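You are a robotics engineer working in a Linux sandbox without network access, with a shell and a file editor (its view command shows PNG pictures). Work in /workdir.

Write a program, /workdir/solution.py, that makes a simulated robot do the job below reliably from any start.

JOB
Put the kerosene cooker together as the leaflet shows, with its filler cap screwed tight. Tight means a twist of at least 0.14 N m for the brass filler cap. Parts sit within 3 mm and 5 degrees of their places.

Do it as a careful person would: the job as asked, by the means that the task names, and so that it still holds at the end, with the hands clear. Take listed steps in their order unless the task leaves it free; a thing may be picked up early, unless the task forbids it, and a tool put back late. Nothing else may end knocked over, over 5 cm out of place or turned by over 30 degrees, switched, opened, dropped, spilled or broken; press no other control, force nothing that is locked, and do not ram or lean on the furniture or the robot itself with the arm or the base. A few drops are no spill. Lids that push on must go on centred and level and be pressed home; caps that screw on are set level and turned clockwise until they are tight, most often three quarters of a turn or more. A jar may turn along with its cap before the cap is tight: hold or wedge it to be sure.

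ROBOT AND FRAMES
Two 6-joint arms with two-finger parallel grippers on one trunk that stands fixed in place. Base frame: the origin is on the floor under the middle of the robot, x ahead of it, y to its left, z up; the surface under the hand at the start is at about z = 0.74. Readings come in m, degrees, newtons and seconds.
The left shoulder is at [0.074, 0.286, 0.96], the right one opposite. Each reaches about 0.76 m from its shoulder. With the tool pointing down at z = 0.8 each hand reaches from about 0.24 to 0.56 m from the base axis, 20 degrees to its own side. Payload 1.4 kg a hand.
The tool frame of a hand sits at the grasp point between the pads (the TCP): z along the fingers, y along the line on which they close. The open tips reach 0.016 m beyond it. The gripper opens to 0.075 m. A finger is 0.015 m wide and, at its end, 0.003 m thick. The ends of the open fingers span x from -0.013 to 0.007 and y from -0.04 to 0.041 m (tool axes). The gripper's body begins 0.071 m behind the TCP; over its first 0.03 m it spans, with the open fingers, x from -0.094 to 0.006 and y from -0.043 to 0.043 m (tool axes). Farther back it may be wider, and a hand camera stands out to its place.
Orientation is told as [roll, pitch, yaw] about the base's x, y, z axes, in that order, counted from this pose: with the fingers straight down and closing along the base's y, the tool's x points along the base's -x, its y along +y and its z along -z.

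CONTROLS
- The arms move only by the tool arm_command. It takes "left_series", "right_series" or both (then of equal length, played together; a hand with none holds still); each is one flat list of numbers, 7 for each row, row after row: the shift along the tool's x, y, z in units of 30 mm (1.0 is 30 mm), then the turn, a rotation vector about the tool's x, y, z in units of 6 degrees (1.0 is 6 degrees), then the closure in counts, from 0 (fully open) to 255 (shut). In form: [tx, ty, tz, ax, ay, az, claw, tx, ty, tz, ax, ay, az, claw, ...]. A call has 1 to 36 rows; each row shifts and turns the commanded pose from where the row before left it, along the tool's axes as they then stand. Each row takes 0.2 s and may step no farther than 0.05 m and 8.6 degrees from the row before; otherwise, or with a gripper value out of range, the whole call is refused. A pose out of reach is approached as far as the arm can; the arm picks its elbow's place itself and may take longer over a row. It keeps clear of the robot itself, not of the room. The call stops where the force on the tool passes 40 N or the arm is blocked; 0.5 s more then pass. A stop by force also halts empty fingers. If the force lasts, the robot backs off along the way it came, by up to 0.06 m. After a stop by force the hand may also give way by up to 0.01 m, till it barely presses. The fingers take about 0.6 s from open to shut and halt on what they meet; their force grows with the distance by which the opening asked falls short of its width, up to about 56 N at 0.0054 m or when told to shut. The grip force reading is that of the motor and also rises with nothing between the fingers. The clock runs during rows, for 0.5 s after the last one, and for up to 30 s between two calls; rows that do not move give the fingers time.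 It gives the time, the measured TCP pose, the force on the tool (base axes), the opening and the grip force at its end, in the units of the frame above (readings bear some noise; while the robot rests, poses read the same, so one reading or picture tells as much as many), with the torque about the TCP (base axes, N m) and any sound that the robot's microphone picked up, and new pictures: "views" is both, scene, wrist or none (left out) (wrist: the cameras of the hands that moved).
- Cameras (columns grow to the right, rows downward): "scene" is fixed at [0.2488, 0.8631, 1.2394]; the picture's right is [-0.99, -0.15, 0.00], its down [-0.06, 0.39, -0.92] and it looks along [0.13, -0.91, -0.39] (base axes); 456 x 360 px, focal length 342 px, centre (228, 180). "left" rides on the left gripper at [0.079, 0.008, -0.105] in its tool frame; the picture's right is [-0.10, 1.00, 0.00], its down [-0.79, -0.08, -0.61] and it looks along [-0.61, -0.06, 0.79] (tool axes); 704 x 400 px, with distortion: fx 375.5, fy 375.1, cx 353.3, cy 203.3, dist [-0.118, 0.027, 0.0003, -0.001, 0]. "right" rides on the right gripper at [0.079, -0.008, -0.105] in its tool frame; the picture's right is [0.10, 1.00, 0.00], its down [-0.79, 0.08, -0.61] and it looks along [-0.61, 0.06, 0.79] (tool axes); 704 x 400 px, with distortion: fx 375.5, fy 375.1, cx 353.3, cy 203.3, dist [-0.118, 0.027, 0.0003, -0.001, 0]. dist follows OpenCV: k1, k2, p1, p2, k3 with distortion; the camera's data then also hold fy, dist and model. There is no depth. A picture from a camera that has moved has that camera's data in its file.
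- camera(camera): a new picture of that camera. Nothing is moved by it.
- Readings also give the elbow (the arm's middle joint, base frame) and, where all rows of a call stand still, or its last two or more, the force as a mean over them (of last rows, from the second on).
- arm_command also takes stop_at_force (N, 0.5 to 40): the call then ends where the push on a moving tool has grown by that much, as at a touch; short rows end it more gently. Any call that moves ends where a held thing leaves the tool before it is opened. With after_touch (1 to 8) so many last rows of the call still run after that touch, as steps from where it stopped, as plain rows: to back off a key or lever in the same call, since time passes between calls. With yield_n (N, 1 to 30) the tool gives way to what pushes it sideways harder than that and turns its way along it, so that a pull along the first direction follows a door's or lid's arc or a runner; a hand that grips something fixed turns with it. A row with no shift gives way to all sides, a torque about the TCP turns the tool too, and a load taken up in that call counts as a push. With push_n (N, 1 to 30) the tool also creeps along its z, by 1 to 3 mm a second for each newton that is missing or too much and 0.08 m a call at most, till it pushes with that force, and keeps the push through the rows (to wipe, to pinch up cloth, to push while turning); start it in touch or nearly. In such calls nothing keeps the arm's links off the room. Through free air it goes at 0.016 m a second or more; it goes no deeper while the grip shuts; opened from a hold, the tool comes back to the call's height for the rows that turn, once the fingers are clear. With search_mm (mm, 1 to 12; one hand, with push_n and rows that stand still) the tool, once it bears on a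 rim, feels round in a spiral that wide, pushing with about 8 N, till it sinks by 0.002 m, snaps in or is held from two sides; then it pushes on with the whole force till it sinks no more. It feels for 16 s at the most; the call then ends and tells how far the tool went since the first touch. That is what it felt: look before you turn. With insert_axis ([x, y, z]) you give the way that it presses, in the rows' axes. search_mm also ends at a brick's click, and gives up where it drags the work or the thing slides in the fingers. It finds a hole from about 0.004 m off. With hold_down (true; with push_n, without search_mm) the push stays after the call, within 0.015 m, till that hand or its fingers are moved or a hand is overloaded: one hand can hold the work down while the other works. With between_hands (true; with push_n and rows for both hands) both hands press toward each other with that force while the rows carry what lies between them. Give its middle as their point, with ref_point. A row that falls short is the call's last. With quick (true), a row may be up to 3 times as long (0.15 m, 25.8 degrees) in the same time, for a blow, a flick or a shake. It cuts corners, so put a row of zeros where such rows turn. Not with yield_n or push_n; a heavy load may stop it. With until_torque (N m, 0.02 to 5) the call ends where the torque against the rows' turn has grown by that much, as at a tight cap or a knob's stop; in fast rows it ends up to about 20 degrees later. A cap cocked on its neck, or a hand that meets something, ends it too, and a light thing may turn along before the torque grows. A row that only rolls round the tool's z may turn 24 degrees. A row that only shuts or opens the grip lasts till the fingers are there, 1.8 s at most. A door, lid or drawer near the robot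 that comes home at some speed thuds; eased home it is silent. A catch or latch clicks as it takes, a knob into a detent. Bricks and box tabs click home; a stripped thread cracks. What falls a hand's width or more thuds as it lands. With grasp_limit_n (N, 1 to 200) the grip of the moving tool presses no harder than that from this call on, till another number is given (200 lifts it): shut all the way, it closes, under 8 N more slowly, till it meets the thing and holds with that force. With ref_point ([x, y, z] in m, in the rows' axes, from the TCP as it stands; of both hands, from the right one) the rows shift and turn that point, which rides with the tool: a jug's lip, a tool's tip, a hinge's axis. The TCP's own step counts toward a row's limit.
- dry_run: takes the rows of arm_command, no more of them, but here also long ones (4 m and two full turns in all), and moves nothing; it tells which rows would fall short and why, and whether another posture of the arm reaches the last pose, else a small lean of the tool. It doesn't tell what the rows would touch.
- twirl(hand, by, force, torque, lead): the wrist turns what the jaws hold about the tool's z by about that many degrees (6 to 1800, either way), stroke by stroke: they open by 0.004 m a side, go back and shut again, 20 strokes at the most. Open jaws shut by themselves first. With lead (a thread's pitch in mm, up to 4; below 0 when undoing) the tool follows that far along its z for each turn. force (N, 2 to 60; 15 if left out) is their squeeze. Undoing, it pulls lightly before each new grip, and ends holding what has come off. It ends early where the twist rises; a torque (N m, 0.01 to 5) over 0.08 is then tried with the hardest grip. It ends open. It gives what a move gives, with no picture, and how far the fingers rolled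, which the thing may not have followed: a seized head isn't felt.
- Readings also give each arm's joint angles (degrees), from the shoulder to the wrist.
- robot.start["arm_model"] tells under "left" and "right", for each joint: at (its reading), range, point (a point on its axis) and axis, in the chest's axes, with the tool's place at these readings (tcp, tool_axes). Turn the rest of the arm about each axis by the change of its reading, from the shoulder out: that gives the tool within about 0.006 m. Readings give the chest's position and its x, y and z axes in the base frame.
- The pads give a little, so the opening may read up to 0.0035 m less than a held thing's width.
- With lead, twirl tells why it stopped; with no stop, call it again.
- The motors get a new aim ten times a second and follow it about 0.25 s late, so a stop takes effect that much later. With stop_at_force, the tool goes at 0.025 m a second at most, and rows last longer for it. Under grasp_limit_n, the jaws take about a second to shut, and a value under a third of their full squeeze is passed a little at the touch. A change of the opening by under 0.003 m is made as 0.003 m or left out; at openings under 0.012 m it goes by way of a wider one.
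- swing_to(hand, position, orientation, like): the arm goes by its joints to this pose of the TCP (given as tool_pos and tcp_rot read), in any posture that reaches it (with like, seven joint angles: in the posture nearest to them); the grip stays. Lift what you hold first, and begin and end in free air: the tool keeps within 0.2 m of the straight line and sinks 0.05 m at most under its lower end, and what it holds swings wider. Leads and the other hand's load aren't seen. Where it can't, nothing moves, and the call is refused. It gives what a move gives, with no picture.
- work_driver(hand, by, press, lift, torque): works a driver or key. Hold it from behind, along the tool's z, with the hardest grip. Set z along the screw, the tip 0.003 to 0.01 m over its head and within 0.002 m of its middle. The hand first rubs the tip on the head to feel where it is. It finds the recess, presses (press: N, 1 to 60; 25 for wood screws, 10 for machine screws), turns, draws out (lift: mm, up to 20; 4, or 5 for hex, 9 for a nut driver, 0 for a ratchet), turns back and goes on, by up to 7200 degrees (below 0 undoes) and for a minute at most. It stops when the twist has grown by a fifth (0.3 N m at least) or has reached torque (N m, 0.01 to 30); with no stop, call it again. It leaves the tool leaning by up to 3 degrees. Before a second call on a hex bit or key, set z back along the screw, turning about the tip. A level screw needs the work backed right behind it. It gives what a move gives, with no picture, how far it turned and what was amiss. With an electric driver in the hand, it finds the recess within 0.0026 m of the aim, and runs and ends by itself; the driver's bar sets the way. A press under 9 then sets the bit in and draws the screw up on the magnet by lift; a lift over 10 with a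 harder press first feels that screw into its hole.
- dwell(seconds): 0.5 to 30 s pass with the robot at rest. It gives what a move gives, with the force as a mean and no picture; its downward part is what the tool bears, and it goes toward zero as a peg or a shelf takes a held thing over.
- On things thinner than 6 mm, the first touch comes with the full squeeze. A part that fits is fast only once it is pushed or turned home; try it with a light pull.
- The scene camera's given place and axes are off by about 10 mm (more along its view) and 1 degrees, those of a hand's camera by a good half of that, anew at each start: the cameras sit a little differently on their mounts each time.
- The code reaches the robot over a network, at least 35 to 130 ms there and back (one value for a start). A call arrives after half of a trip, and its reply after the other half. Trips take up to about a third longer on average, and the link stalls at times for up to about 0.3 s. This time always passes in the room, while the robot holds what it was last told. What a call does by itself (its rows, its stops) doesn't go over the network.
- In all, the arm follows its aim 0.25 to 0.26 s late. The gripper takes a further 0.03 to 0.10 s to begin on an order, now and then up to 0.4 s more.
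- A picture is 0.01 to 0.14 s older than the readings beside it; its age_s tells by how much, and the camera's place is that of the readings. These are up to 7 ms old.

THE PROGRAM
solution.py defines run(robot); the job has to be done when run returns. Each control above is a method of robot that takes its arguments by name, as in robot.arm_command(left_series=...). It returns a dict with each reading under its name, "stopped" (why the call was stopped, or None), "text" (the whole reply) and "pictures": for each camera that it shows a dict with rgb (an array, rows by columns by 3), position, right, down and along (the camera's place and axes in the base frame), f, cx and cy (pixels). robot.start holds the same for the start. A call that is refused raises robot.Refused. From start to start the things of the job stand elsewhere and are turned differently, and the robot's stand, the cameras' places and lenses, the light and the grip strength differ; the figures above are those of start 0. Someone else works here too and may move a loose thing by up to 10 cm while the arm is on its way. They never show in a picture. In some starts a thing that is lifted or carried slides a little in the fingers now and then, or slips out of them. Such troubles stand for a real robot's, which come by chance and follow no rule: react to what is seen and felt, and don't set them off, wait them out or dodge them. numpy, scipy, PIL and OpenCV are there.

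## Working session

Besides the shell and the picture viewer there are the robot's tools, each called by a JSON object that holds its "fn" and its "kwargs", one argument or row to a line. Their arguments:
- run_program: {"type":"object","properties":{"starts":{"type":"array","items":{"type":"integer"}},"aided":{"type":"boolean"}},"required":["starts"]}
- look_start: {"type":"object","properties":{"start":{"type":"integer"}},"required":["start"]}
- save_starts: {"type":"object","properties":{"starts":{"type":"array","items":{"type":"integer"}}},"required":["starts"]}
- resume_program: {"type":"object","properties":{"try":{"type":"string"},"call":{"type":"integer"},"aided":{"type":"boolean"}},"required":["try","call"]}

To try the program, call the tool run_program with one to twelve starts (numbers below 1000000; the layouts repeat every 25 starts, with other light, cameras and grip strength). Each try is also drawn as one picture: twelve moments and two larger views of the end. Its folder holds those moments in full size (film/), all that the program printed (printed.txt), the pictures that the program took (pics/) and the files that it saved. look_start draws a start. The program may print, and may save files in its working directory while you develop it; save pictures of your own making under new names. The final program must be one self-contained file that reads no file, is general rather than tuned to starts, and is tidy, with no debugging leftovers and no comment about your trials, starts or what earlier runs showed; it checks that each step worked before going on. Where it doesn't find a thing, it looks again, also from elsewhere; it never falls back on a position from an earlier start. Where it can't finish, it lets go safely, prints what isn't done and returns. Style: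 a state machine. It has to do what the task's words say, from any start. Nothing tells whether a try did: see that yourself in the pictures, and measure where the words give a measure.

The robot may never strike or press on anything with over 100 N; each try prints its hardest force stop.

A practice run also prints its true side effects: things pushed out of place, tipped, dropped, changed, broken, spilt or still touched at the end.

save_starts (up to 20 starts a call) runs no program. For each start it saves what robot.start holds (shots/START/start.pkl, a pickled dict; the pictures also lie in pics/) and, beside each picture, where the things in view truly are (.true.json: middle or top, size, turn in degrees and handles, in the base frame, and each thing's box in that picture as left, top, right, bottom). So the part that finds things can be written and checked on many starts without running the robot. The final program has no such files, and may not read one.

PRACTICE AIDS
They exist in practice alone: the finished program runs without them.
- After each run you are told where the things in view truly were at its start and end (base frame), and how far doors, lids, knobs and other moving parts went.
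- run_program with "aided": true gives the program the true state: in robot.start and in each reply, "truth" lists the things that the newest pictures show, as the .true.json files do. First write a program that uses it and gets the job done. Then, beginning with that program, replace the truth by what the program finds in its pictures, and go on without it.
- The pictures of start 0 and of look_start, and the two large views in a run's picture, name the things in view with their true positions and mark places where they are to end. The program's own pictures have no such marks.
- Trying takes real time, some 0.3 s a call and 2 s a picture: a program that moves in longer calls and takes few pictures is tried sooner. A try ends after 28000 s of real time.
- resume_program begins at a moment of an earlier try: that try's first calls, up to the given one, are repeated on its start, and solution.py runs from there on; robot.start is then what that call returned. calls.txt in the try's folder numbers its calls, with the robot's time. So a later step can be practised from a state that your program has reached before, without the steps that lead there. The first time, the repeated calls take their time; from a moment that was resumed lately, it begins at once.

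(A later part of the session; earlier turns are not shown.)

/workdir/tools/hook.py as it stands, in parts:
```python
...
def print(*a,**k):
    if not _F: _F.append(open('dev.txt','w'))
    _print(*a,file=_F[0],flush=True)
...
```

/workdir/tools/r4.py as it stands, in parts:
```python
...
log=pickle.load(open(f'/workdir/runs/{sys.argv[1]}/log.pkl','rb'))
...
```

```bash
cd /workdir; cat src/e_arm.py src/f_plan.py
```

```text
# ---------------------------------------------------------------- room to move, and moving

STICKING = np.array([0.3, 0.85, -0.8, 0.55, 0.55, 0.45]) * DEG
FADING = np.array([-1.5, -1.5, 1.25, 1.25, -1, -1, 0.8, 0.8, -0.6, -0.6, 0.35, 0.35, 0])
STIFFNESS = np.array([80, 80, 80, 10, 10, 10.0])
JOINT_COST = np.array([0.4, 0.35, 0.3, 0.2, 0.2, 0.12])


def other_side(side):
    return SIDES[side == "left"]


def in_reach(side, joints, margin=0.0):
    """Whether joints keep within their ranges, with the camera clear of the shoulder."""
    camera = carry(chain(side, joints)[0], CAMERA_AT)
    return (((joints > JOINT_LOW + margin) & (joints < JOINT_HIGH - margin)).all(-1)
            & (length((camera - SHOULDER[side])[..., :2]) > 0.125) & (camera[..., 0] > 0.12))


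class Room:
    """Measures how far one arm, with what it holds, stays from everything else."""

    def __init__(self, world, side, width=None, load=None, skip=(), alone=False):
        self.world, self.side = world, side
        self.balls = hand_balls(world.width[side] if width is None else width)
        held = [thing for thing in world.known() if thing.parent == side]
        loads = [(thing.shape, thing.base) for thing in held if thing not in skip]
        for shape, frame in loads + ([load] if load else []):
            self.balls = np.vstack([self.balls, np.c_[carry(frame, shape.balls[:, :3]), shape.balls[:, 3]]])
        self.things = [(thing.shape, inverse(world.frame_of(thing))) for thing in world.known()
                       if thing not in held and thing not in skip]
        other = other_side(side)
        self.other = np.vstack([link_balls(chain(other, world.joints[other])[1]),
                                np.c_[carry(world.tool(other), HAND_BALLS[:, :3]), HAND_BALLS[:, 3]],
                                np.c_[carry(world.tool(other), [(0, 0, 0), (-0.02, 0, -0.04)]),
                                      np.array([0.02, 0.045]) + world.width[other] / 2]])
        if alone:
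            self.other = np.array([[*SHOULDER[other], 0.06]])
        boards = [world.frame_of(thing) for thing in world.known() if thing.kind == "board"]
        self.back = boards[0][:2, 3] + (0.2, -0.1) if boards else np.array([0.6, -0.2])

    def from_things(self, points, radius):
        gap = points[..., 2] - self.world.floor - radius
        for shape, back in self.things:
            local = carry(back, points)
            near = length(local - shape.middle) < shape.reach + radius + 0.04
            if near.any():
                gap[near] = np.minimum(gap[near], shape.distance(local[near]) - radius[near])
        return gap

    def clearance(self, joints):
        """The least gap at each of a stack of joint readings; negative out of reach."""
        reached = in_reach(self.side, joints)
        gaps = np.full(len(joints), -1.0)
        if not reached.any():
            return gaps
        joints = joints[reached]
        links = link_balls(chain(self.side, joints)[1])
        hand = carry(self.world.tool(self.side, joints), self.balls[:, :3])
        points = np.concatenate([hand, links[..., :3]], 1)
        radius = np.broadcast_to(np.r_[self.balls[:, 3], links[0, :, 3]], points.shape[:2])
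        x, y, z = np.moveaxis(points, -1, 0)
        behind = np.maximum(self.back[0] + 0.45 * (z - TABLE_TOP) - x, self.back[1] - y) - radius
        trunk = np.maximum(x - 0.16, z - 0.9) - radius
        gap = np.minimum(self.from_things(points, radius), np.minimum(behind + 0.02, trunk)).min(1)
        apart = length(points[:, ::3, None] - self.other[:, :3]) - self.other[:, 3] - radius[:, ::3, None]
        gaps[reached] = np.minimum(gap, apart.min((1, 2)) - 0.015)
        return gaps

    def route(self, goal, margin=0.02):
        """Joint readings to pass through on a clear way to a goal."""
        world, side = self.world, self.side
        ends = np.array([world.joints[side], goal])
        tools = world.tool(side, ends)
        allowed = np.minimum(self.clearance(ends) - 3 * MM, margin)
        nodes = [ends]
        for tool in tools:
            out = unit((tool[:3, 3] - SHOULDER[side]) * (1, 1, 0))
            raised = [pose(turn(np.cross(out, UP), pitch) @ tool[:3, :3], tool[:3, 3] + up * UP - back * out)
                      for up in (0.03, 0.07, 0.12, 0.18) for back, pitch in
                      ((0, 0), (0.06, 0), (0.13, 0), (0, 15 * DEG), (0.06, 30 * DEG))]
            nodes.append(world.joints_for(side, np.array(raised)))
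        mixes = ends[0] + world.chance.random((80, 1)) * (ends[1] - ends[0])
        nodes.append(mixes + world.chance.normal((0, -0.25, 0, -0.2, 0, 0), 0.3, mixes.shape))
        nodes = np.vstack(nodes)

        def clear(joints):
            away = length(world.tool(side, joints)[:, None, :3, 3] - tools[:, :3, 3])
            away = np.maximum(away, 0.1 * abs(joints[:, None] - ends).max(-1))
            return self.clearance(joints) >= np.minimum((allowed + 0.25 * away).min(1), margin)

        nodes = nodes[clear(nodes) | (np.arange(len(nodes)) < 2)]
        cost = length((nodes[:, None] - nodes) * JOINT_COST) + 0.02
        checked = set()
        while True:
            before = dijkstra(cost, indices=1, return_predecessors=True)[1]
            if before[0] < 0:
                raise Trouble(f"no clear way for the {side} arm")
            way = [0]
            while way[-1] != 1:
                way.append(before[way[-1]])
            for a, b in zip(way, way[1:]):
                if (a, b) not in checked:
                    checked.add((a, b))
                    if not clear(np.linspace(nodes[a], nodes[b], int(cost[a, b] / 0.012) + 2)[1:-1]).all():
                        cost[a, b] = cost[b, a] = np.inf
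                        break
            else:
                return nodes[way[1:]]


class Arm:
    """Drives one arm to true poses, against the sticking of its joints."""

    def __init__(self, robot, world, side):
        self.robot, self.world, self.side = robot, world, side
        self.claw, self.reply = 0, robot.start
        self.resync()

    @property
    def joints(self):
        return self.world.joints[self.side]

    @property
    def tool(self):
        return self.world.tool(self.side)

    @property
    def width(self):
        return self.world.width[self.side]

    def resync(self):
        self.aim = self.joints.copy()

    def note(self, reply):
        self.reply = reply
        self.world.note(reply)

    def play(self, path, **options):
        """Sends the arm through joint angles, one row each. False if it was held up."""
        path = np.vstack([self.aim, path])
        tools = chain(self.side, path)[0]
        rows = []
        for step in inverse(tools[:-1]) @ tools[1:]:
            twist = twist_of(step)
            count = int(max(length(twist[:3]) / 0.048, length(twist[3:]) / (8.4 * DEG))) + 1
            for k in range(count):
                along = twist[:3] @ rotation(twist[3:] * k / count)
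                rows.append([*along / count / 0.03, *twist[3:] / count / (6 * DEG), self.claw])
        for first in range(0, len(rows), 36):
            series = [float(value) for row in rows[first:first + 36] for value in row]
            self.note(self.robot.arm_command(**{self.side + "_series": series}, **options))
            if self.reply["stopped"]:
                self.resync()
                return False
        self.aim = path[-1]
        return True

    def glide(self, goal, pace=1.0):
        """Rows for an eased move in joint space."""
        far = length((goal - self.aim) * JOINT_COST)
        count = int(max(far / 0.03, abs(goal - self.aim).max() / (6 * DEG)) / pace) + 2
        along = np.arange(1, count + 1)[:, None] / count
        return self.aim + (along - 0.1 * np.sin(2 * np.pi * along)) * (goal - self.aim)

    def travel(self, goal, margin=0.02):
        """Goes to joint readings by a clear way."""
        laden = any(thing.parent == self.side for thing in self.world.known())
        for _ in range(3):
            for node in Room(self.world, self.side).route(goal, margin):
                if not self.play(self.glide(node, 0.7 if laden else 1)) or self.behind() > 4 * DEG:
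                    self.resync()
                    break
            else:
                return
            margin += 0.01
        raise Trouble(f"the {self.side} arm is held up")

    def behind(self):
        return abs(self.aim - self.joints).max()

    def solve(self, tool):
        joints = self.world.joints_for(self.side, tool)
        if np.isnan(joints).any():
            raise Trouble(f"out of the {self.side} arm's reach")
        return joints

    def settle(self, tool, within=0.8 * MM, point=(0, 0, 0)):
        """Brings the tool to a pose in free air. A fading tremble frees the joints."""
        for _ in range(3):
            goal = self.solve(tool)
            self.play(np.vstack([self.glide(goal, 0.5), goal + FADING[:, None] * STICKING]))
            self.resync()
            if length(carry(self.tool, point) - carry(tool, point)) < within:
                break

    def creep(self, tool, push=(0, 0, 0), speed=0.008, linger=4):
        """Moves straight to a pose, trembling so that the joints keep up, and pushes there."""
        start = self.world.tool(self.side, self.aim)
        step = twist_of(inverse(start) @ tool)
        count = int(max(length(step[:3]), 0.1 * length(step[3:])) / (0.2 * speed)) + 1
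        along = np.minimum(np.arange(1, count + linger + 1) / count, 1)
        path = self.solve(np.array([start @ nudge(part * step) for part in along]))
        load = jacobian(self.side, path[-1]).T @ np.r_[push, np.cross(tool[:3, 3], push)] / STIFFNESS
        path += np.clip((np.arange(len(path)) - count + 1) / max(linger / 2, 1), 0, 1)[:, None] * load
        tremble = np.where(np.arange(len(path)) % 4 < 2, 0.95, -0.95)
        return self.play(np.vstack([path + tremble[:, None] * STICKING,
                                    path[-1] + FADING[6:, None] * STICKING]))

    def set_width(self, width):
        self.claw = int(np.clip(255 * (1 - width / OPEN), 0, 255))
        self.play(self.aim[None])

    def grip(self):
        self.claw = 255
        self.play(np.tile(self.aim, (4, 1)))

    def rest(self):
        self.play(self.aim[None])

    def photo(self):
        picture = self.robot.camera(camera=self.side)["pictures"][self.side]
        self.world.joints[self.side] = self.solve_reading(picture)
        return View(picture, self.side, self.joints.copy())

    def solve_reading(self, picture):
        joints = solve_joints(self.side, camera_pose(picture) @ inverse(self.world.mount[self.side]))
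        return self.joints if np.isnan(joints).any() else joints


# ---------------------------------------------------------------- choosing views and grasps

PAD = np.array([-2.5, 0, 8]) * MM
PITCHES = np.array([-10, 0, 10, 20, 28, 36, 44, 52, 60]) * DEG
ANY_WAY = np.arange(24) * 15 * DEG
FOUR_WAYS = np.arange(4) * 90 * DEG


class Hold:
    """How a kind of part is pinched and let down (mm, from its foot).

    radius, bearings: where round its axis; tip: how low the fingers reach; thick: what lies between
    them; opening: the opening to come and go with; lift: how far it goes down into its seat.
    """

    def __init__(self, radius, tip, thick, opening, lift, bearings=(0,), ways=ANY_WAY):
        self.radius, self.tip, self.thick = radius * MM, tip * MM, thick * MM
        self.opening, self.lift = opening * MM, lift * MM
        self.bearings, self.ways = np.array(bearings) * DEG, ways

    def grasp(self, pitch, bearing=0.0, hand=1):
        """The tool's pose in the part's frame."""
        below = max(8.5 * (np.cos(pitch) + np.sin(pitch)), 5.4 * np.cos(pitch) - 5.1 * np.sin(pitch))
        pads = pose(leaning(hand * np.pi / 2, pitch), (self.radius, 0, self.tip + below * MM))
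        return spin(bearing) @ pads @ pose(at=-PAD * (pitch != 0, 1, 1))

    def grasps(self, pitches=PITCHES):
        hands = (1, -1) if self.radius else (1,)
        return [(self.grasp(pitch, bearing, hand), pitch)
                for pitch, bearing, hand in itertools.product(pitches, self.bearings, hands)]


HOLDS = {
    "cap": Hold(0, 3.5, 27, 44, 6),
    "burner": Hold(0, 56, 13.4, 32, 10),
    "inner sleeve": Hold(0, 62.5, 13.4, 32, 36),
    "outer sleeve": Hold(37.2, 62, 2, 15, 36),
    "jacket": Hold(48.4, 76, 2, 15, 36),
    "leg": Hold(0, 112, 12.6, 28, 14),
    "support": Hold(73.3, 2.5, 27.4, 42, 13, (45,), FOUR_WAYS),
}


def strain(joints):
    """A cost for postures with a stretched elbow or a wrist near its ends."""
    q = np.moveaxis(joints / DEG, -1, 0)
    return ((np.maximum(60 - q[2], 0) / 22) ** 2 + (np.maximum(abs(q[3]) - 70, 0) / 15) ** 2
            + ((q[4] - 90) / 45) ** 2 + (q[5] / 90) ** 2 + (np.maximum(abs(q[5]) - 95, 0) / 12) ** 2)


def posture_costs(room, tools, heights, ample=6 * MM):
    """Cost of moving straight up and down through each of some tool poses; inf if that can't be."""
    stack = np.array([shift(z=height) @ tools for height in heights])
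    joints = room.world.joints_for(room.side, stack)
    costs = np.full(len(tools), np.inf)
    fine = in_reach(room.side, joints, 2 * DEG).all(0)
    if fine.any():
        joints = joints[:, fine]
        gaps = room.clearance(joints.reshape(-1, 6)).reshape(len(heights), -1)
        tight = (np.maximum(1 - gaps / ample, 0) ** 2).mean(0) + np.maximum(1 - gaps[-1] / 0.015, 0) / 3
        costs[fine] = np.where(gaps.min(0) > 0.3 * MM, strain(joints).max(0) + 6 * tight, np.inf)
    return costs


def best_way(room, frame, grasp, ways, heights):
    """The cheapest turn of a part about its axis for a grasp: (cost, turned pose of the part)."""
    frames = frame @ spin(ways)
    costs = posture_costs(room, frames @ grasp, heights)
    return costs.min(), frames[costs.argmin()]


def view_marks(world, thing):
    """Points round a thing that a picture of it should show."""
    shape = thing.shape
    picked = np.linspace(0, len(shape.balls) - 1, 24).astype(int)
    return carry(world.frame_of(thing), shape.balls[picked, :3])


def viewpoint(world, side, marks, distance=0.24, elevation=45 * DEG, across=(), ignore=()):
    """Joint readings from which a camera sees marks well, and not along the bearings in across."""
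    chance, count, middle = world.chance, 2500, marks.mean(0)
    bearing, rise = chance.uniform(-np.pi, np.pi, count), chance.uniform(8 * DEG, 80 * DEG, count)
    far = distance * np.exp(chance.uniform(-0.25, 0.7, count))
    ray = np.c_[np.cos(rise) * np.cos(bearing), np.cos(rise) * np.sin(bearing), -np.sin(rise)]
    rot = (turn(UP, bearing) @ turn((0, -1, 0), np.pi / 2 - rise) @ turn(UP, chance.normal(0, 0.35, count))
           @ turn((1, 0, 0), chance.normal(0, 0.25, count)) @ turn((0, 1, 0), chance.uniform(0.3, 0.6, count))
           @ DOWN)
    joints = world.joints_for(side, pose(rot, middle - far[:, None] * ray - rot @ world.eye(side)[:3, 3]))
    cost = (3 * np.log(far / distance) ** 2 + ((rise - elevation) / 0.6) ** 2 + 0.25 * strain(joints)
            + 0.7 * length((joints - world.joints[side]) * JOINT_COST)
            + sum(2.5 * np.cos(bearing - other) ** 2 for other in across))
    order = [k for k in np.argsort(cost) if np.isfinite(cost[k])]
    order = np.array(order, int)[in_reach(side, joints[order], 3 * DEG)][:150]
    room = Room(world, side)
    order = order[room.clearance(joints[order]) > 0.022][:60]
    if not len(order):
        raise Trouble(f"no place for the {side} camera")
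    sight = Sight(world.lens[side])
    world.cover_hand(sight, side, inverse(world.eye(side)), 8)
    screens = [(thing.shape, inverse(world.frame_of(thing))) for thing in world.known()
               if thing not in ignore and thing.parent != side]
    for k in order:
        camera = world.camera(side, joints[k])
        eye = camera[:3, 3]
        seen = sight.shows(carry(inverse(camera), marks), 15)
        for shape, back in screens:
            seen &= ~shape.hides(carry(back, marks), carry(back, eye))
        way, balls = unit(marks - eye), room.other[:, :3] - eye
        nearest = np.clip(way @ balls.T, 0, length(marks - eye)[:, None] - 0.03)
        seen &= (length(nearest[..., None] * way[:, None] - balls) > room.other[:, 3]).all(1)
        cost[k] += 8 * (1 - seen.mean())
    return joints[order[cost[order].argmin()]]
```

```bash
cd /workdir; cat src/g_job.py tools/hook.py tools/x0.py tools/x2.py tools/x4.py tools/dv.py tools/fake.py
```

```text
# ---------------------------------------------------------------- the job

# Poses of the left tool (place; heading, pitch, roll); the right one's are their mirror images.
HOME = ((0.27, 0.44, 1.0), (25, 15, 0))
SURVEY = [((0.36, 0.11, 1.02), (-25, 14, 0)), ((0.42, 0.2, 0.99), (-65, 22, 0)),
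          ((0.33, 0.04, 0.99), (15, 16, 0)), ((0.27, 0.2, 0.99), (-12, 0, 0)),
          ((0.4, 0.3, 1.04), (4, 18, 0)), ((0.28, 0.39, 0.99), (0, 2, 0))]
ON_LEVEL = spread(8, 8, 0.3, 0.2, 0.2, 0)
IN_HAND = spread(1, 1, 1, 1.2, 1.2, 1.2)


def mirrored(side, place, angles):
    sign = 1 if side == "left" else -1
    heading, pitch, roll = np.array(angles) * DEG
    return pose(leaning(sign * heading, pitch, sign * roll), np.array(place) * (1, sign, 1))


class Crew:
    """The two arms and the estimate that they share."""

    def __init__(self, robot):
        self.robot, self.world = robot, World(robot.start)
        self.arms = {side: Arm(robot, self.world, side) for side in SIDES}
        self.mounted = {side: self.world.fit_fingers(View(robot.start["pictures"][side], side,
                                                          self.world.joints[side])) for side in SIDES}

    def park(self, side):
        arm = self.arms[side]
        goal = solve_joints(side, mirrored(side, *HOME))
        if abs(goal - arm.joints).max() > 5 * DEG:
            arm.travel(goal)

    def snap(self, side):
        """Takes a picture and updates the estimate; gives the view and the things' scores."""
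        view = self.arms[side].photo()
        self.world.cover_robot(view)
        return view, self.world.observe(view)

    def look(self, side, marks, **wishes):
        arm = self.arms[side]
        arm.travel(viewpoint(self.world, side, marks, **wishes))
        arm.rest()
        return self.snap(side)

    def plan_grasp(self, thing, seat, sides=SIDES, pitches=PITCHES, liked=20 * DEG):
        """The best arm and grasp to take a part to a seat: (cost, side, tool pose, grasp)."""
        world, hold, options = self.world, HOLDS[thing.kind], []
        rise = thing.shape.height - hold.tip + 0.015
        for side in sides:
            here = Room(world, side, hold.opening, alone=True)
            there = Room(world, side, hold.opening, skip=[thing], alone=True)
            for grasp, pitch in hold.grasps(pitches):
                taking, frame = best_way(here, world.frame_of(thing), grasp, hold.ways, (0, 0.012, rise))
                if np.isfinite(taking):
                    giving, _ = best_way(there, seat, grasp, hold.ways, (0, 0.012, hold.lift + 0.012))
                    options.append((taking + giving + ((pitch - liked) / (25 * DEG)) ** 2, side,
                                    frame, grasp))
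        return min(options, key=lambda option: option[0], default=(np.inf,))

    def pick(self, thing, side, frame, grasp):
        world, arm, hold = self.world, self.arms[side], HOLDS[thing.kind]
        local = inverse(world.frame_of(thing)) @ frame @ grasp
        rise = thing.shape.height - hold.tip

        def target(height):
            return shift(z=height) @ world.frame_of(thing) @ local

        arm.set_width(hold.opening)
        arm.travel(arm.solve(target(rise + 0.015)))
        arm.settle(target(rise + 0.012), 2 * MM)
        self.snap(side)
        arm.settle(target(rise + 0.004), 1.2 * MM)
        arm.creep(target(0), speed=0.012)
        self.snap(side)
        arm.grip()
        world.put(thing, target(0) @ inverse(local), IN_HAND, side)
        arm.creep(shift(z=0.025) @ arm.tool, speed=0.015)
        arm.resync()
        self.snap(side)

    def hover(self, thing, seat_of, watch):
        world, side, hold = self.world, thing.parent, HOLDS[thing.kind]
        arm, other = self.arms[side], other_side(side)
        room = Room(world, side, hold.opening, skip=[thing], alone=True)
        cost, frame = best_way(room, seat_of(), inverse(thing.base), hold.ways, (0, 0.012, hold.lift + 0.012))
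        if not np.isfinite(cost):
            raise Trouble("no way to seat it")
        way = inverse(seat_of()) @ frame

        def target(height):
            return shift(z=height) @ seat_of() @ way @ inverse(thing.base)

        arm.travel(arm.solve(target(hold.lift + 0.012)))
        arm.settle(target(hold.lift + 0.008), 2 * MM)
        world.doubt(thing, IN_HAND)
        self.snap(side)
        along = world.camera(side)[:3, 2]
        marks = np.vstack([view_marks(world, thing), carry(seat_of(), watch)])
        self.look(other, marks, distance=0.2, elevation=30 * DEG, across=[np.arctan2(along[1], along[0])],
                  ignore=[thing])
        return target

# ======== development harness
import pickle, time as _time, traceback
np.set_printoptions(precision=1,suppress=True,linewidth=200)
_print=print;_F=[]
def print(*a,**k):
    if not _F: _F.append(open('dev.txt','w'))
    _print(*a,file=_F[0],flush=True)
PICS=[];TRUTH={};_U=spread(1,1,1,1,1,1)
def kind_of(name):
    for k in('inner sleeve','outer sleeve','tank','burner','jacket','leg','support','cap','board'):
        if k in name: return k
def tframe(t):
    k=kind_of(t['name']);return k,pose(turn(UP,t['yaw']*DEG),[*t['centre'][:2],.752 if k=='board' else t['foot_top_z'][0]])
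class Spy:
    def __init__(s,r): s.r=r;s.start=r.start;s.n=0;s.truth=r.start.get('truth');s.last=r.start;s.pic=None
    def __getattr__(s,name):
        def call(**k):
            r=getattr(s.r,name)(**k);s.n+=1
            if name=='camera': s.truth=r.get('truth');s.pic=r['pictures'][k['camera']]
            elif 'clock' in r:
                s.last=r
                if r.get('stopped'): print('  STOP',s.n,r['stopped'])
                snd=[l for l in r['text'].split('\n') if 'sound' in l.lower() or 'heard' in l.lower()]
                if snd: print('  SOUND',s.n,snd)
            return r
        return call
def terr(c,thing):
    """estimate less truth, both relative to the tank"""
    w=c.world;T=[t for t in c.robot.truth or [] if kind_of(t['name'])==thing.kind]
    for t in c.robot.truth or []:
        if kind_of(t['name'])=='tank': TRUTH['tank']=tframe(t)[1]
    tank=[t for t in w.known() if t.kind=='tank']
    if not T or not tank or 'tank' not in TRUTH or thing.base is None: return ''
    F=inverse(w.frame_of(tank[0]))@w.frame_of(thing);m=carry(F,(0,0,thing.shape.height/2))
    t=min(T,key=lambda t:length(carry(inverse(TRUTH['tank']),t['centre'])-m));tm=carry(inverse(TRUTH['tank']),t['centre'])
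    return f"{thing.kind}: true {tm*1e3} tilt {t['tilt']} z {t['foot_top_z']} | err {(m-tm)*1e3} est tilt {angle_between(F[:3,2],UP)/DEG:.1f}"
_snap=Crew.snap
def snap(c,side,*a,**k):
    w=c.world;H=w.tool(side);pre=(w.state.copy(),w.cover.astype(np.float32),[(t.kind,t.base,t.parent if not isinstance(t.parent,Thing) else w.things.index(t.parent)) for t in w.things])
    view,sc=_snap(c,side,*a,**k)
    PICS.append(dict(side=side,pic=c.robot.pic,truth=c.robot.truth,joints=dict(w.joints),width=dict(w.width),pre=pre,call=c.robot.n,cam=w.camera(side),frames=[(t.kind,w.frame_of(t)) for t in w.known()]))
    f=getattr(c,'focus',None)
    print(f' pic{len(PICS)-1} c{c.robot.n} {side[0]}',twist_of(inverse(H)@w.tool(side))/_U,' '.join('%s%.0f'%(t.kind[:3],100*s) for t,s in sc.items()),terr(c,f) if f else '')
    return view,sc
Crew.snap=snap
def say(c,side,what,target=None):
    a=c.arms[side];r=a.reply
    print(f'{what} c{c.robot.n} t{r["clock"]} {side[0]} w{a.width*1e3:.1f} F{r[side+"_contact_force"]} q{a.joints/DEG}','' if target is None else f'off {(a.tool[:3,3]-target[:3,3])*1e3} {twist_of(a.tool@inverse(target))[3:]/DEG}')
def save(c): pickle.dump(dict(start={k:v for k,v in c.robot.start.items()},pics=PICS),open('log.pkl','wb'))
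def seed_truth(c):
    P={}
    for t in c.robot.start['truth']:
        k=kind_of(t['name'])
        if k:
            th=c.world.add(k);c.world.put(th,tframe(t)[1],spread(.5,.5,.2,.1,.1,.5));P.setdefault(k,[]).append(th)
            if k=='tank': TRUTH['tank']=tframe(t)[1]
    return P
def dev_survey(c,poses=SURVEY):
    for side in SIDES: c.arms[side].claw=255;c.park(side)
    for side in SIDES:
        for s in poses:
            c.arms[side].travel(solve_joints(side,mirrored(side,*s)));c.arms[side].rest();c.snap(side)
        c.park(side)
    c.world.floor=TABLE_TOP
def run(robot):
    c=Crew(Spy(robot))
    try: experiment(c)
    except Exception: print(traceback.format_exc());_print(traceback.format_exc()[-300:])
    finally: save(c)
def ringpts(r,z): return np.array([(r*np.cos(a),r*np.sin(a),z) for a in np.arange(12)*np.pi/6])*MM
def do(c,thing,seat_of,watch,push=3,sides=SIDES,**k):
    w=c.world;c.focus=thing;hold=HOLDS[thing.kind]
    for attempt in range(3):
      cost,side,frame,grasp=c.plan_grasp(thing,seat_of(),sides,**k);arm=c.arms[side];o=other_side(side)
      print('=====',thing.kind,side,round(cost,1),'pitch',angle_between(grasp[:3,2],-UP)/DEG)
      c.park(o);c.pick(thing,side,frame,grasp);say(c,side,'picked')
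      if arm.width>hold.thick/2: break
      T=[tframe(t)[1] for t in c.robot.truth if kind_of(t['name'])==thing.kind];print('MOVED',T)
      w.put(thing,T[0],spread(2,2,.2,.1,.1,2))
    target=c.hover(thing,seat_of,watch)
    for i in range(2):
        arm.settle(target(hold.lift+.005));say(c,side,'hover',target(hold.lift+.005));c.snap(side);c.snap(o)
    arm.settle(target(hold.lift+.003));say(c,side,'hover',target(hold.lift+.003))
    arm.creep(target(0));say(c,side,'down',target(0))
    w.doubt(thing,IN_HAND);c.snap(o)
    arm.creep(target(0),push=(0,0,-push));say(c,side,'push',target(0))
    w.doubt(thing,IN_HAND);c.snap(o)
    return side,arm,o
def letgo(c,thing,tank):
    w=c.world;side=thing.parent;arm=c.arms[side];hold=HOLDS[thing.kind]
    arm.play(arm.joints[None]+FADING[6:,None]*STICKING*.7);F=w.frame_of(thing)
    arm.set_width(hold.opening);w.put(thing,F,spread(2,2,3,1,1,0 if len(hold.ways)>4 else 2),tank);say(c,side,'open')
    arm.creep(shift(z=thing.shape.height-hold.tip+.012)@arm.tool,speed=.02);arm.resync();c.snap(other_side(side));c.snap(side)
def tr(c,name): return [(t['centre'],t['yaw'],t['foot_top_z'],t['tilt']) for t in c.robot.truth if name in t['name']]
def experiment(c):
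    P=seed_truth(c);w=c.world;dev_survey(c,SURVEY[:1]+SURVEY[3:4]);tank=P['tank'][0]
    cap=P['cap'][0];seat=lambda:w.frame_of(tank)@shift(0,-.076,.065)
    HOLDS['cap'].lift=.006
    side,arm,o=do(c,cap,seat,ringpts(9,6),pitches=[0.])
    local=inverse(seat())@arm.tool;yaw=np.arctan2(local[1,0],local[0,0]);grasp=HOLDS['cap'].grasp(0.);yaw-=np.arctan2(grasp[1,0],grasp[0,0])
    w.put(cap,seat(),spread(1,1,1,1,1,0),tank)
    def tool(a): return w.frame_of(tank)@shift(0,-.076,(inverse(w.frame_of(tank))@w.frame_of(cap))[2,3])@spin(yaw-a)@grasp
    def sweep(a,b,push=0,step=6*DEG,**k):
        path=arm.solve(np.array([tool(t) for t in np.linspace(a,b,int(abs(b-a)/step)+2)]))
        load=jacobian(side,path[-1]).T@np.r_[-push*UP,np.cross(tool(b)[:3,3],-push*UP)]/STIFFNESS
        lead=np.tanh(np.gradient(path,axis=0)/(0.05*DEG))*abs(STICKING)*.8
        ok=arm.play(path+load+lead,**k);m1=arm.reply[side+'_moment'],arm.reply[side+'_contact_force'];l1=(path[-1]-arm.joints)/DEG
        arm.play(path[-1]+load+FADING[4:,None]*STICKING)
        return f'{ok} raw {m1} lag {l1[5]:.2f} | {arm.reply[side+"_moment"]} {arm.reply[side+"_contact_force"]} lag {(path[-1]-arm.joints)[5]/DEG:.2f} w{arm.width*1e3:.1f} g{arm.reply[side+"_grip_force"]}'
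    a=0;tight=0;total=0
    for stroke in range(24):
        force=[10,10,20,50,50][tight]
        if stroke:
            arm.set_width(.040);sweep(a,-40*DEG,step=8*DEG);a=-40*DEG;arm.resync()
        arm.claw=255;arm.play(np.tile(arm.aim,(6,1)),grasp_limit_n=force)
        for b in np.array([60] if stroke<8 else [-7,26,60] if not tight else [-38,-36,-34,-32])*DEG:
            t=sweep(a,b,2);total+=b-a;a=b;arm.robot.camera(camera=o);print(stroke,force,'c',c.robot.n,round(total/DEG),t,tr(c,'filler')[0][1:3],tr(c,'tank')[0][:2])
            if not tight and arm.reply[side+'_moment'][2]>.09: break
        if tight or arm.reply[side+'_moment'][2]>.09: tight+=1
        w.doubt(cap,spread(.2,.2,1,.2,.2,0));w.doubt(tank,spread(2,2,0,0,0,3));c.snap(o)
        if abs(tr(c,'tank')[0][1]+90)>15 or tight>4: break
    arm.set_width(.044);arm.creep(shift(z=.04)@arm.tool,speed=.02);arm.resync();c.snap(o)
def experiment(c):
    dev_survey(c)
import sys,pickle,json,time;sys.path.insert(0,'/workdir')
from lib import *
np.set_printoptions(precision=2,suppress=True,linewidth=200)
def montage(ims,cols,name):
    h=max(i.shape[0] for i in ims);w=max(i.shape[1] for i in ims)
    ims=[cv2.copyMakeBorder(i,0,h-i.shape[0],0,w-i.shape[1],0) for i in ims]
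    while len(ims)%cols: ims.append(np.zeros_like(ims[0]))
    cv2.imwrite(name,np.vstack([np.hstack(ims[i:i+cols]) for i in range(0,len(ims),cols)]))
def overlay(w,view,things=None,scale=1,text='',mask=True):
    im=(255*(view.colour[...,::-1].clip(0,255)/255.)**.8).astype(np.uint8)
    if mask:
        e=cv2.Canny((view.depth<5).astype(np.uint8)*255,50,100)>0;im[e]=(255,128,0)
    im=cv2.resize(im,None,fx=scale,fy=scale,interpolation=cv2.INTER_CUBIC)
    for t in things or w.known():
        e=w.outline(view,t)
        if not len(e): continue
        F=inverse(w.camera(view.side,view.joints))@w.frame_of(t);uv,_=e.drawn(view.lens,F);_,off,ww=view.match(e,F,3)
        for u,o,k in zip(uv,off,ww): cv2.circle(im,(int(((u[0]+.5)*scale-.5)*8),int(((u[1]+.5)*scale-.5)*8)),6,(0,255,0) if k>0 and abs(o)<1 else (255,0,255),-1,cv2.LINE_AA,3)
    im=im[::-1,::-1].copy();cv2.putText(im,text,(3,14),0,.45,(0,255,255),1);return im
def kind_of(name):
    for k in('inner sleeve','outer sleeve','tank','burner','jacket','leg','support','cap','board'):
        if k in name: return k
def true_scene(start):
    out={}
    for c in['scene','left','right']:
        for t in json.load(open(f'/workdir/shots/{start}/pics/000_{c}.true.json'))['things']:
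            k=kind_of(t['name'])
            if k: out[k,tuple(t['centre'])]=(k,pose(turn(UP,t['yaw']*DEG),[*t['centre'][:2],.752 if k=='board' else t['foot_top_z'][0]]))
    return list(out.values())

def rebuild(log,k,post=True):
    """the world as it stood at picture k"""
    p=log['pics'][k];w=World(log['start']);state,cover,things=p['pre']
    for kind,base,parent in things: w.add(kind)
    for t,(kind,base,parent) in zip(w.things,things): t.base=base;t.parent=w.things[parent] if isinstance(parent,int) else parent
    w.state=state.copy();w.cover=cover.astype(float);w.cover=(w.cover+w.cover.T)/2+1e-11*np.eye(len(state));w.joints=dict(p['joints']);w.width=dict(p['width']);w.floor=TABLE_TOP
    v=View(p['pic'],p['side'],w.joints[p['side']].copy());w.cover_robot(v)
    sc=w.observe(v) if post else None
    return w,v,sc
"""kinematic stand-in for the robot, to catch plain bugs before a real try"""
import sys,pickle,json,time;sys.path.insert(0,'/workdir')
import numpy as np, solution as S
from scipy.spatial.transform import Rotation
class Fake:
    def __init__(s,st):
        s.start=pickle.load(open(f'/workdir/shots/{st}/start.pkl','rb'));T={}
        for c in['scene','left','right']:
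            for t in json.load(open(f'/workdir/shots/{st}/pics/000_{c}.true.json'))['things']: T[t['name'],tuple(t['centre'])]=t
        s.start['truth']=list(T.values());s.T={k:S.read_pose(s.start,k) for k in S.SIDES};s.w={k:.075 for k in S.SIDES};s.t=0
        s.M={k:S.inverse(s.T[k])@S.camera_pose(s.start['pictures'][k]) for k in S.SIDES}
    def reply(s):
        r=dict(s.start,clock=round(s.t,1),text='',stopped=None)
        for k in S.SIDES: r[k+'_tool_pos']=s.T[k][:3,3];r[k+'_tcp_rot']=Rotation.from_matrix(s.T[k][:3,:3]@S.DOWN).as_euler('xyz',degrees=True);r[k+'_width']=s.w[k]
        return r
    def arm_command(s,**k):
        for side in S.SIDES:
            for r in np.reshape(k.get(side+'_series',[]),(-1,7)):
                assert np.linalg.norm(r[:3])*.03<=.05 and np.linalg.norm(r[3:6])*6<=8.6
                s.T[side]=s.T[side]@S.nudge(np.r_[r[:3]*.03,r[3:6]*6*S.DEG]);s.w[side]=.075*(1-r[6]/255);s.t+=.2
        s.t+=.5;return s.reply()
    def camera(s,camera):
        C=s.T[camera]@s.M[camera];p=dict(s.start['pictures'][camera],position=C[:3,3],right=C[:3,0],down=C[:3,1],along=C[:3,2]);p['rgb']=p['rgb']*0+100
        return dict(pictures={camera:p},truth=s.start['truth'])
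if __name__=='__main__':
    S.World.observe=lambda *a,**k:{};S.save=lambda c:0
    for st in sys.argv[1:]: t=time.time();S.run(Fake(int(st)));print('cpu',time.time()-t)
```

```bash
cd /workdir/tools; cat r4.py; ls ../runs; ls ../runs/014_start2; python3 r4.py 014_start7; python3 - <<'E'
import pickle
L=pickle.load(open('/workdir/runs/014_start7/log.pkl','rb'))
for t in L['pics'][0]['truth']: print(t)
print(L['pics'][0]['pic'].keys())
E
```

```text
from dv import *
log=pickle.load(open(f'/workdir/runs/{sys.argv[1]}/log.pkl','rb'))
ks=list(map(int,sys.argv[2:])) or range(12)
montage([cv2.putText(cv2.resize(log['pics'][k]['pic']['rgb'][::-1,::-1,::-1],None,fx=.66,fy=.66,interpolation=cv2.INTER_AREA),str(k),(3,14),0,.5,(0,255,255),1) for k in ks],3,'/workdir/v/a.png')
002_start1
003_start0
004_start0
005_start0
005_start5
005_start7
006_start0
007_start0
008_start0
009_start0
010_start0
011_start0
012_start0
013_start0
014_start1
014_start10
014_start2
014_start3
014_start4
014_start5
014_start6
014_start7
014_start8
014_start9
015_start11
015_start13
015_start15
015_start17
015_start18
015_start19
calls.txt
film
film.png
log.pkl
pics
printed.txt
solution.py
{'name': 'teal kerosene tank', 'centre': [0.49, 0.117, 0.787], 'size': [0.19, 0.19, 0.071], 'yaw': -90.0, 'tilt': 0, 'foot_top_z': [0.752, 0.823]}
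{'name': 'wick burner', 'centre': [0.322, 0.318, 0.791], 'size': [0.104, 0.104, 0.078], 'yaw': 82.0, 'tilt': 0, 'foot_top_z': [0.752, 0.83]}
{'name': 'capped inner sleeve', 'centre': [0.286, 0.427, 0.791], 'size': [0.054, 0.054, 0.078], 'yaw': -16.0, 'tilt': 0, 'foot_top_z': [0.752, 0.83]}
{'name': 'pierced outer sleeve', 'centre': [0.571, 0.434, 0.789], 'size': [0.077, 0.077, 0.074], 'yaw': -172.0, 'tilt': 0, 'foot_top_z': [0.752, 0.826]}
{'name': 'red heat jacket', 'centre': [0.568, 0.303, 0.797], 'size': [0.099, 0.099, 0.09], 'yaw': 114.0, 'tilt': 0, 'foot_top_z': [0.752, 0.842]}
{'name': 'cooker leg', 'centre': [0.348, -0.229, 0.827], 'size': [0.013, 0.013, 0.147], 'yaw': -90.0, 'tilt': 0, 'foot_top_z': [0.754, 0.901]}
{'name': 'cooker leg', 'centre': [0.418, -0.228, 0.827], 'size': [0.013, 0.013, 0.147], 'yaw': -90.0, 'tilt': 0, 'foot_top_z': [0.754, 0.901]}
{'name': 'cooker leg', 'centre': [0.488, -0.228, 0.827], 'size': [0.013, 0.013, 0.147], 'yaw': -90.0, 'tilt': 0, 'foot_top_z': [0.754, 0.901]}
{'name': 'cooker leg', 'centre': [0.558, -0.227, 0.827], 'size': [0.013, 0.013, 0.147], 'yaw': -90.0, 'tilt': 0, 'foot_top_z': [0.754, 0.901]}
{'name': 'black pan support', 'centre': [0.625, -0.079, 0.765], 'size': [0.152, 0.152, 0.026], 'yaw': 12.0, 'tilt': 9, 'foot_top_z': [0.738, 0.792]}
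{'name': 'brass filler cap', 'centre': [0.401, -0.183, 0.762], 'size': [0.027, 0.027, 0.02], 'yaw': 123.0, 'tilt': 0, 'foot_top_z': [0.752, 0.772]}
{'name': 'cream work board', 'centre': [0.45, 0.117, 0.754], 'size': [0.86, 0.34, 0.028], 'yaw': -90.0, 'tilt': 0, 'foot_top_z': [0.74, 0.768]}
dict_keys(['position', 'right', 'down', 'along', 'f', 'cx', 'cy', 'fy', 'dist', 'model', 'age_s', 'rgb'])
```

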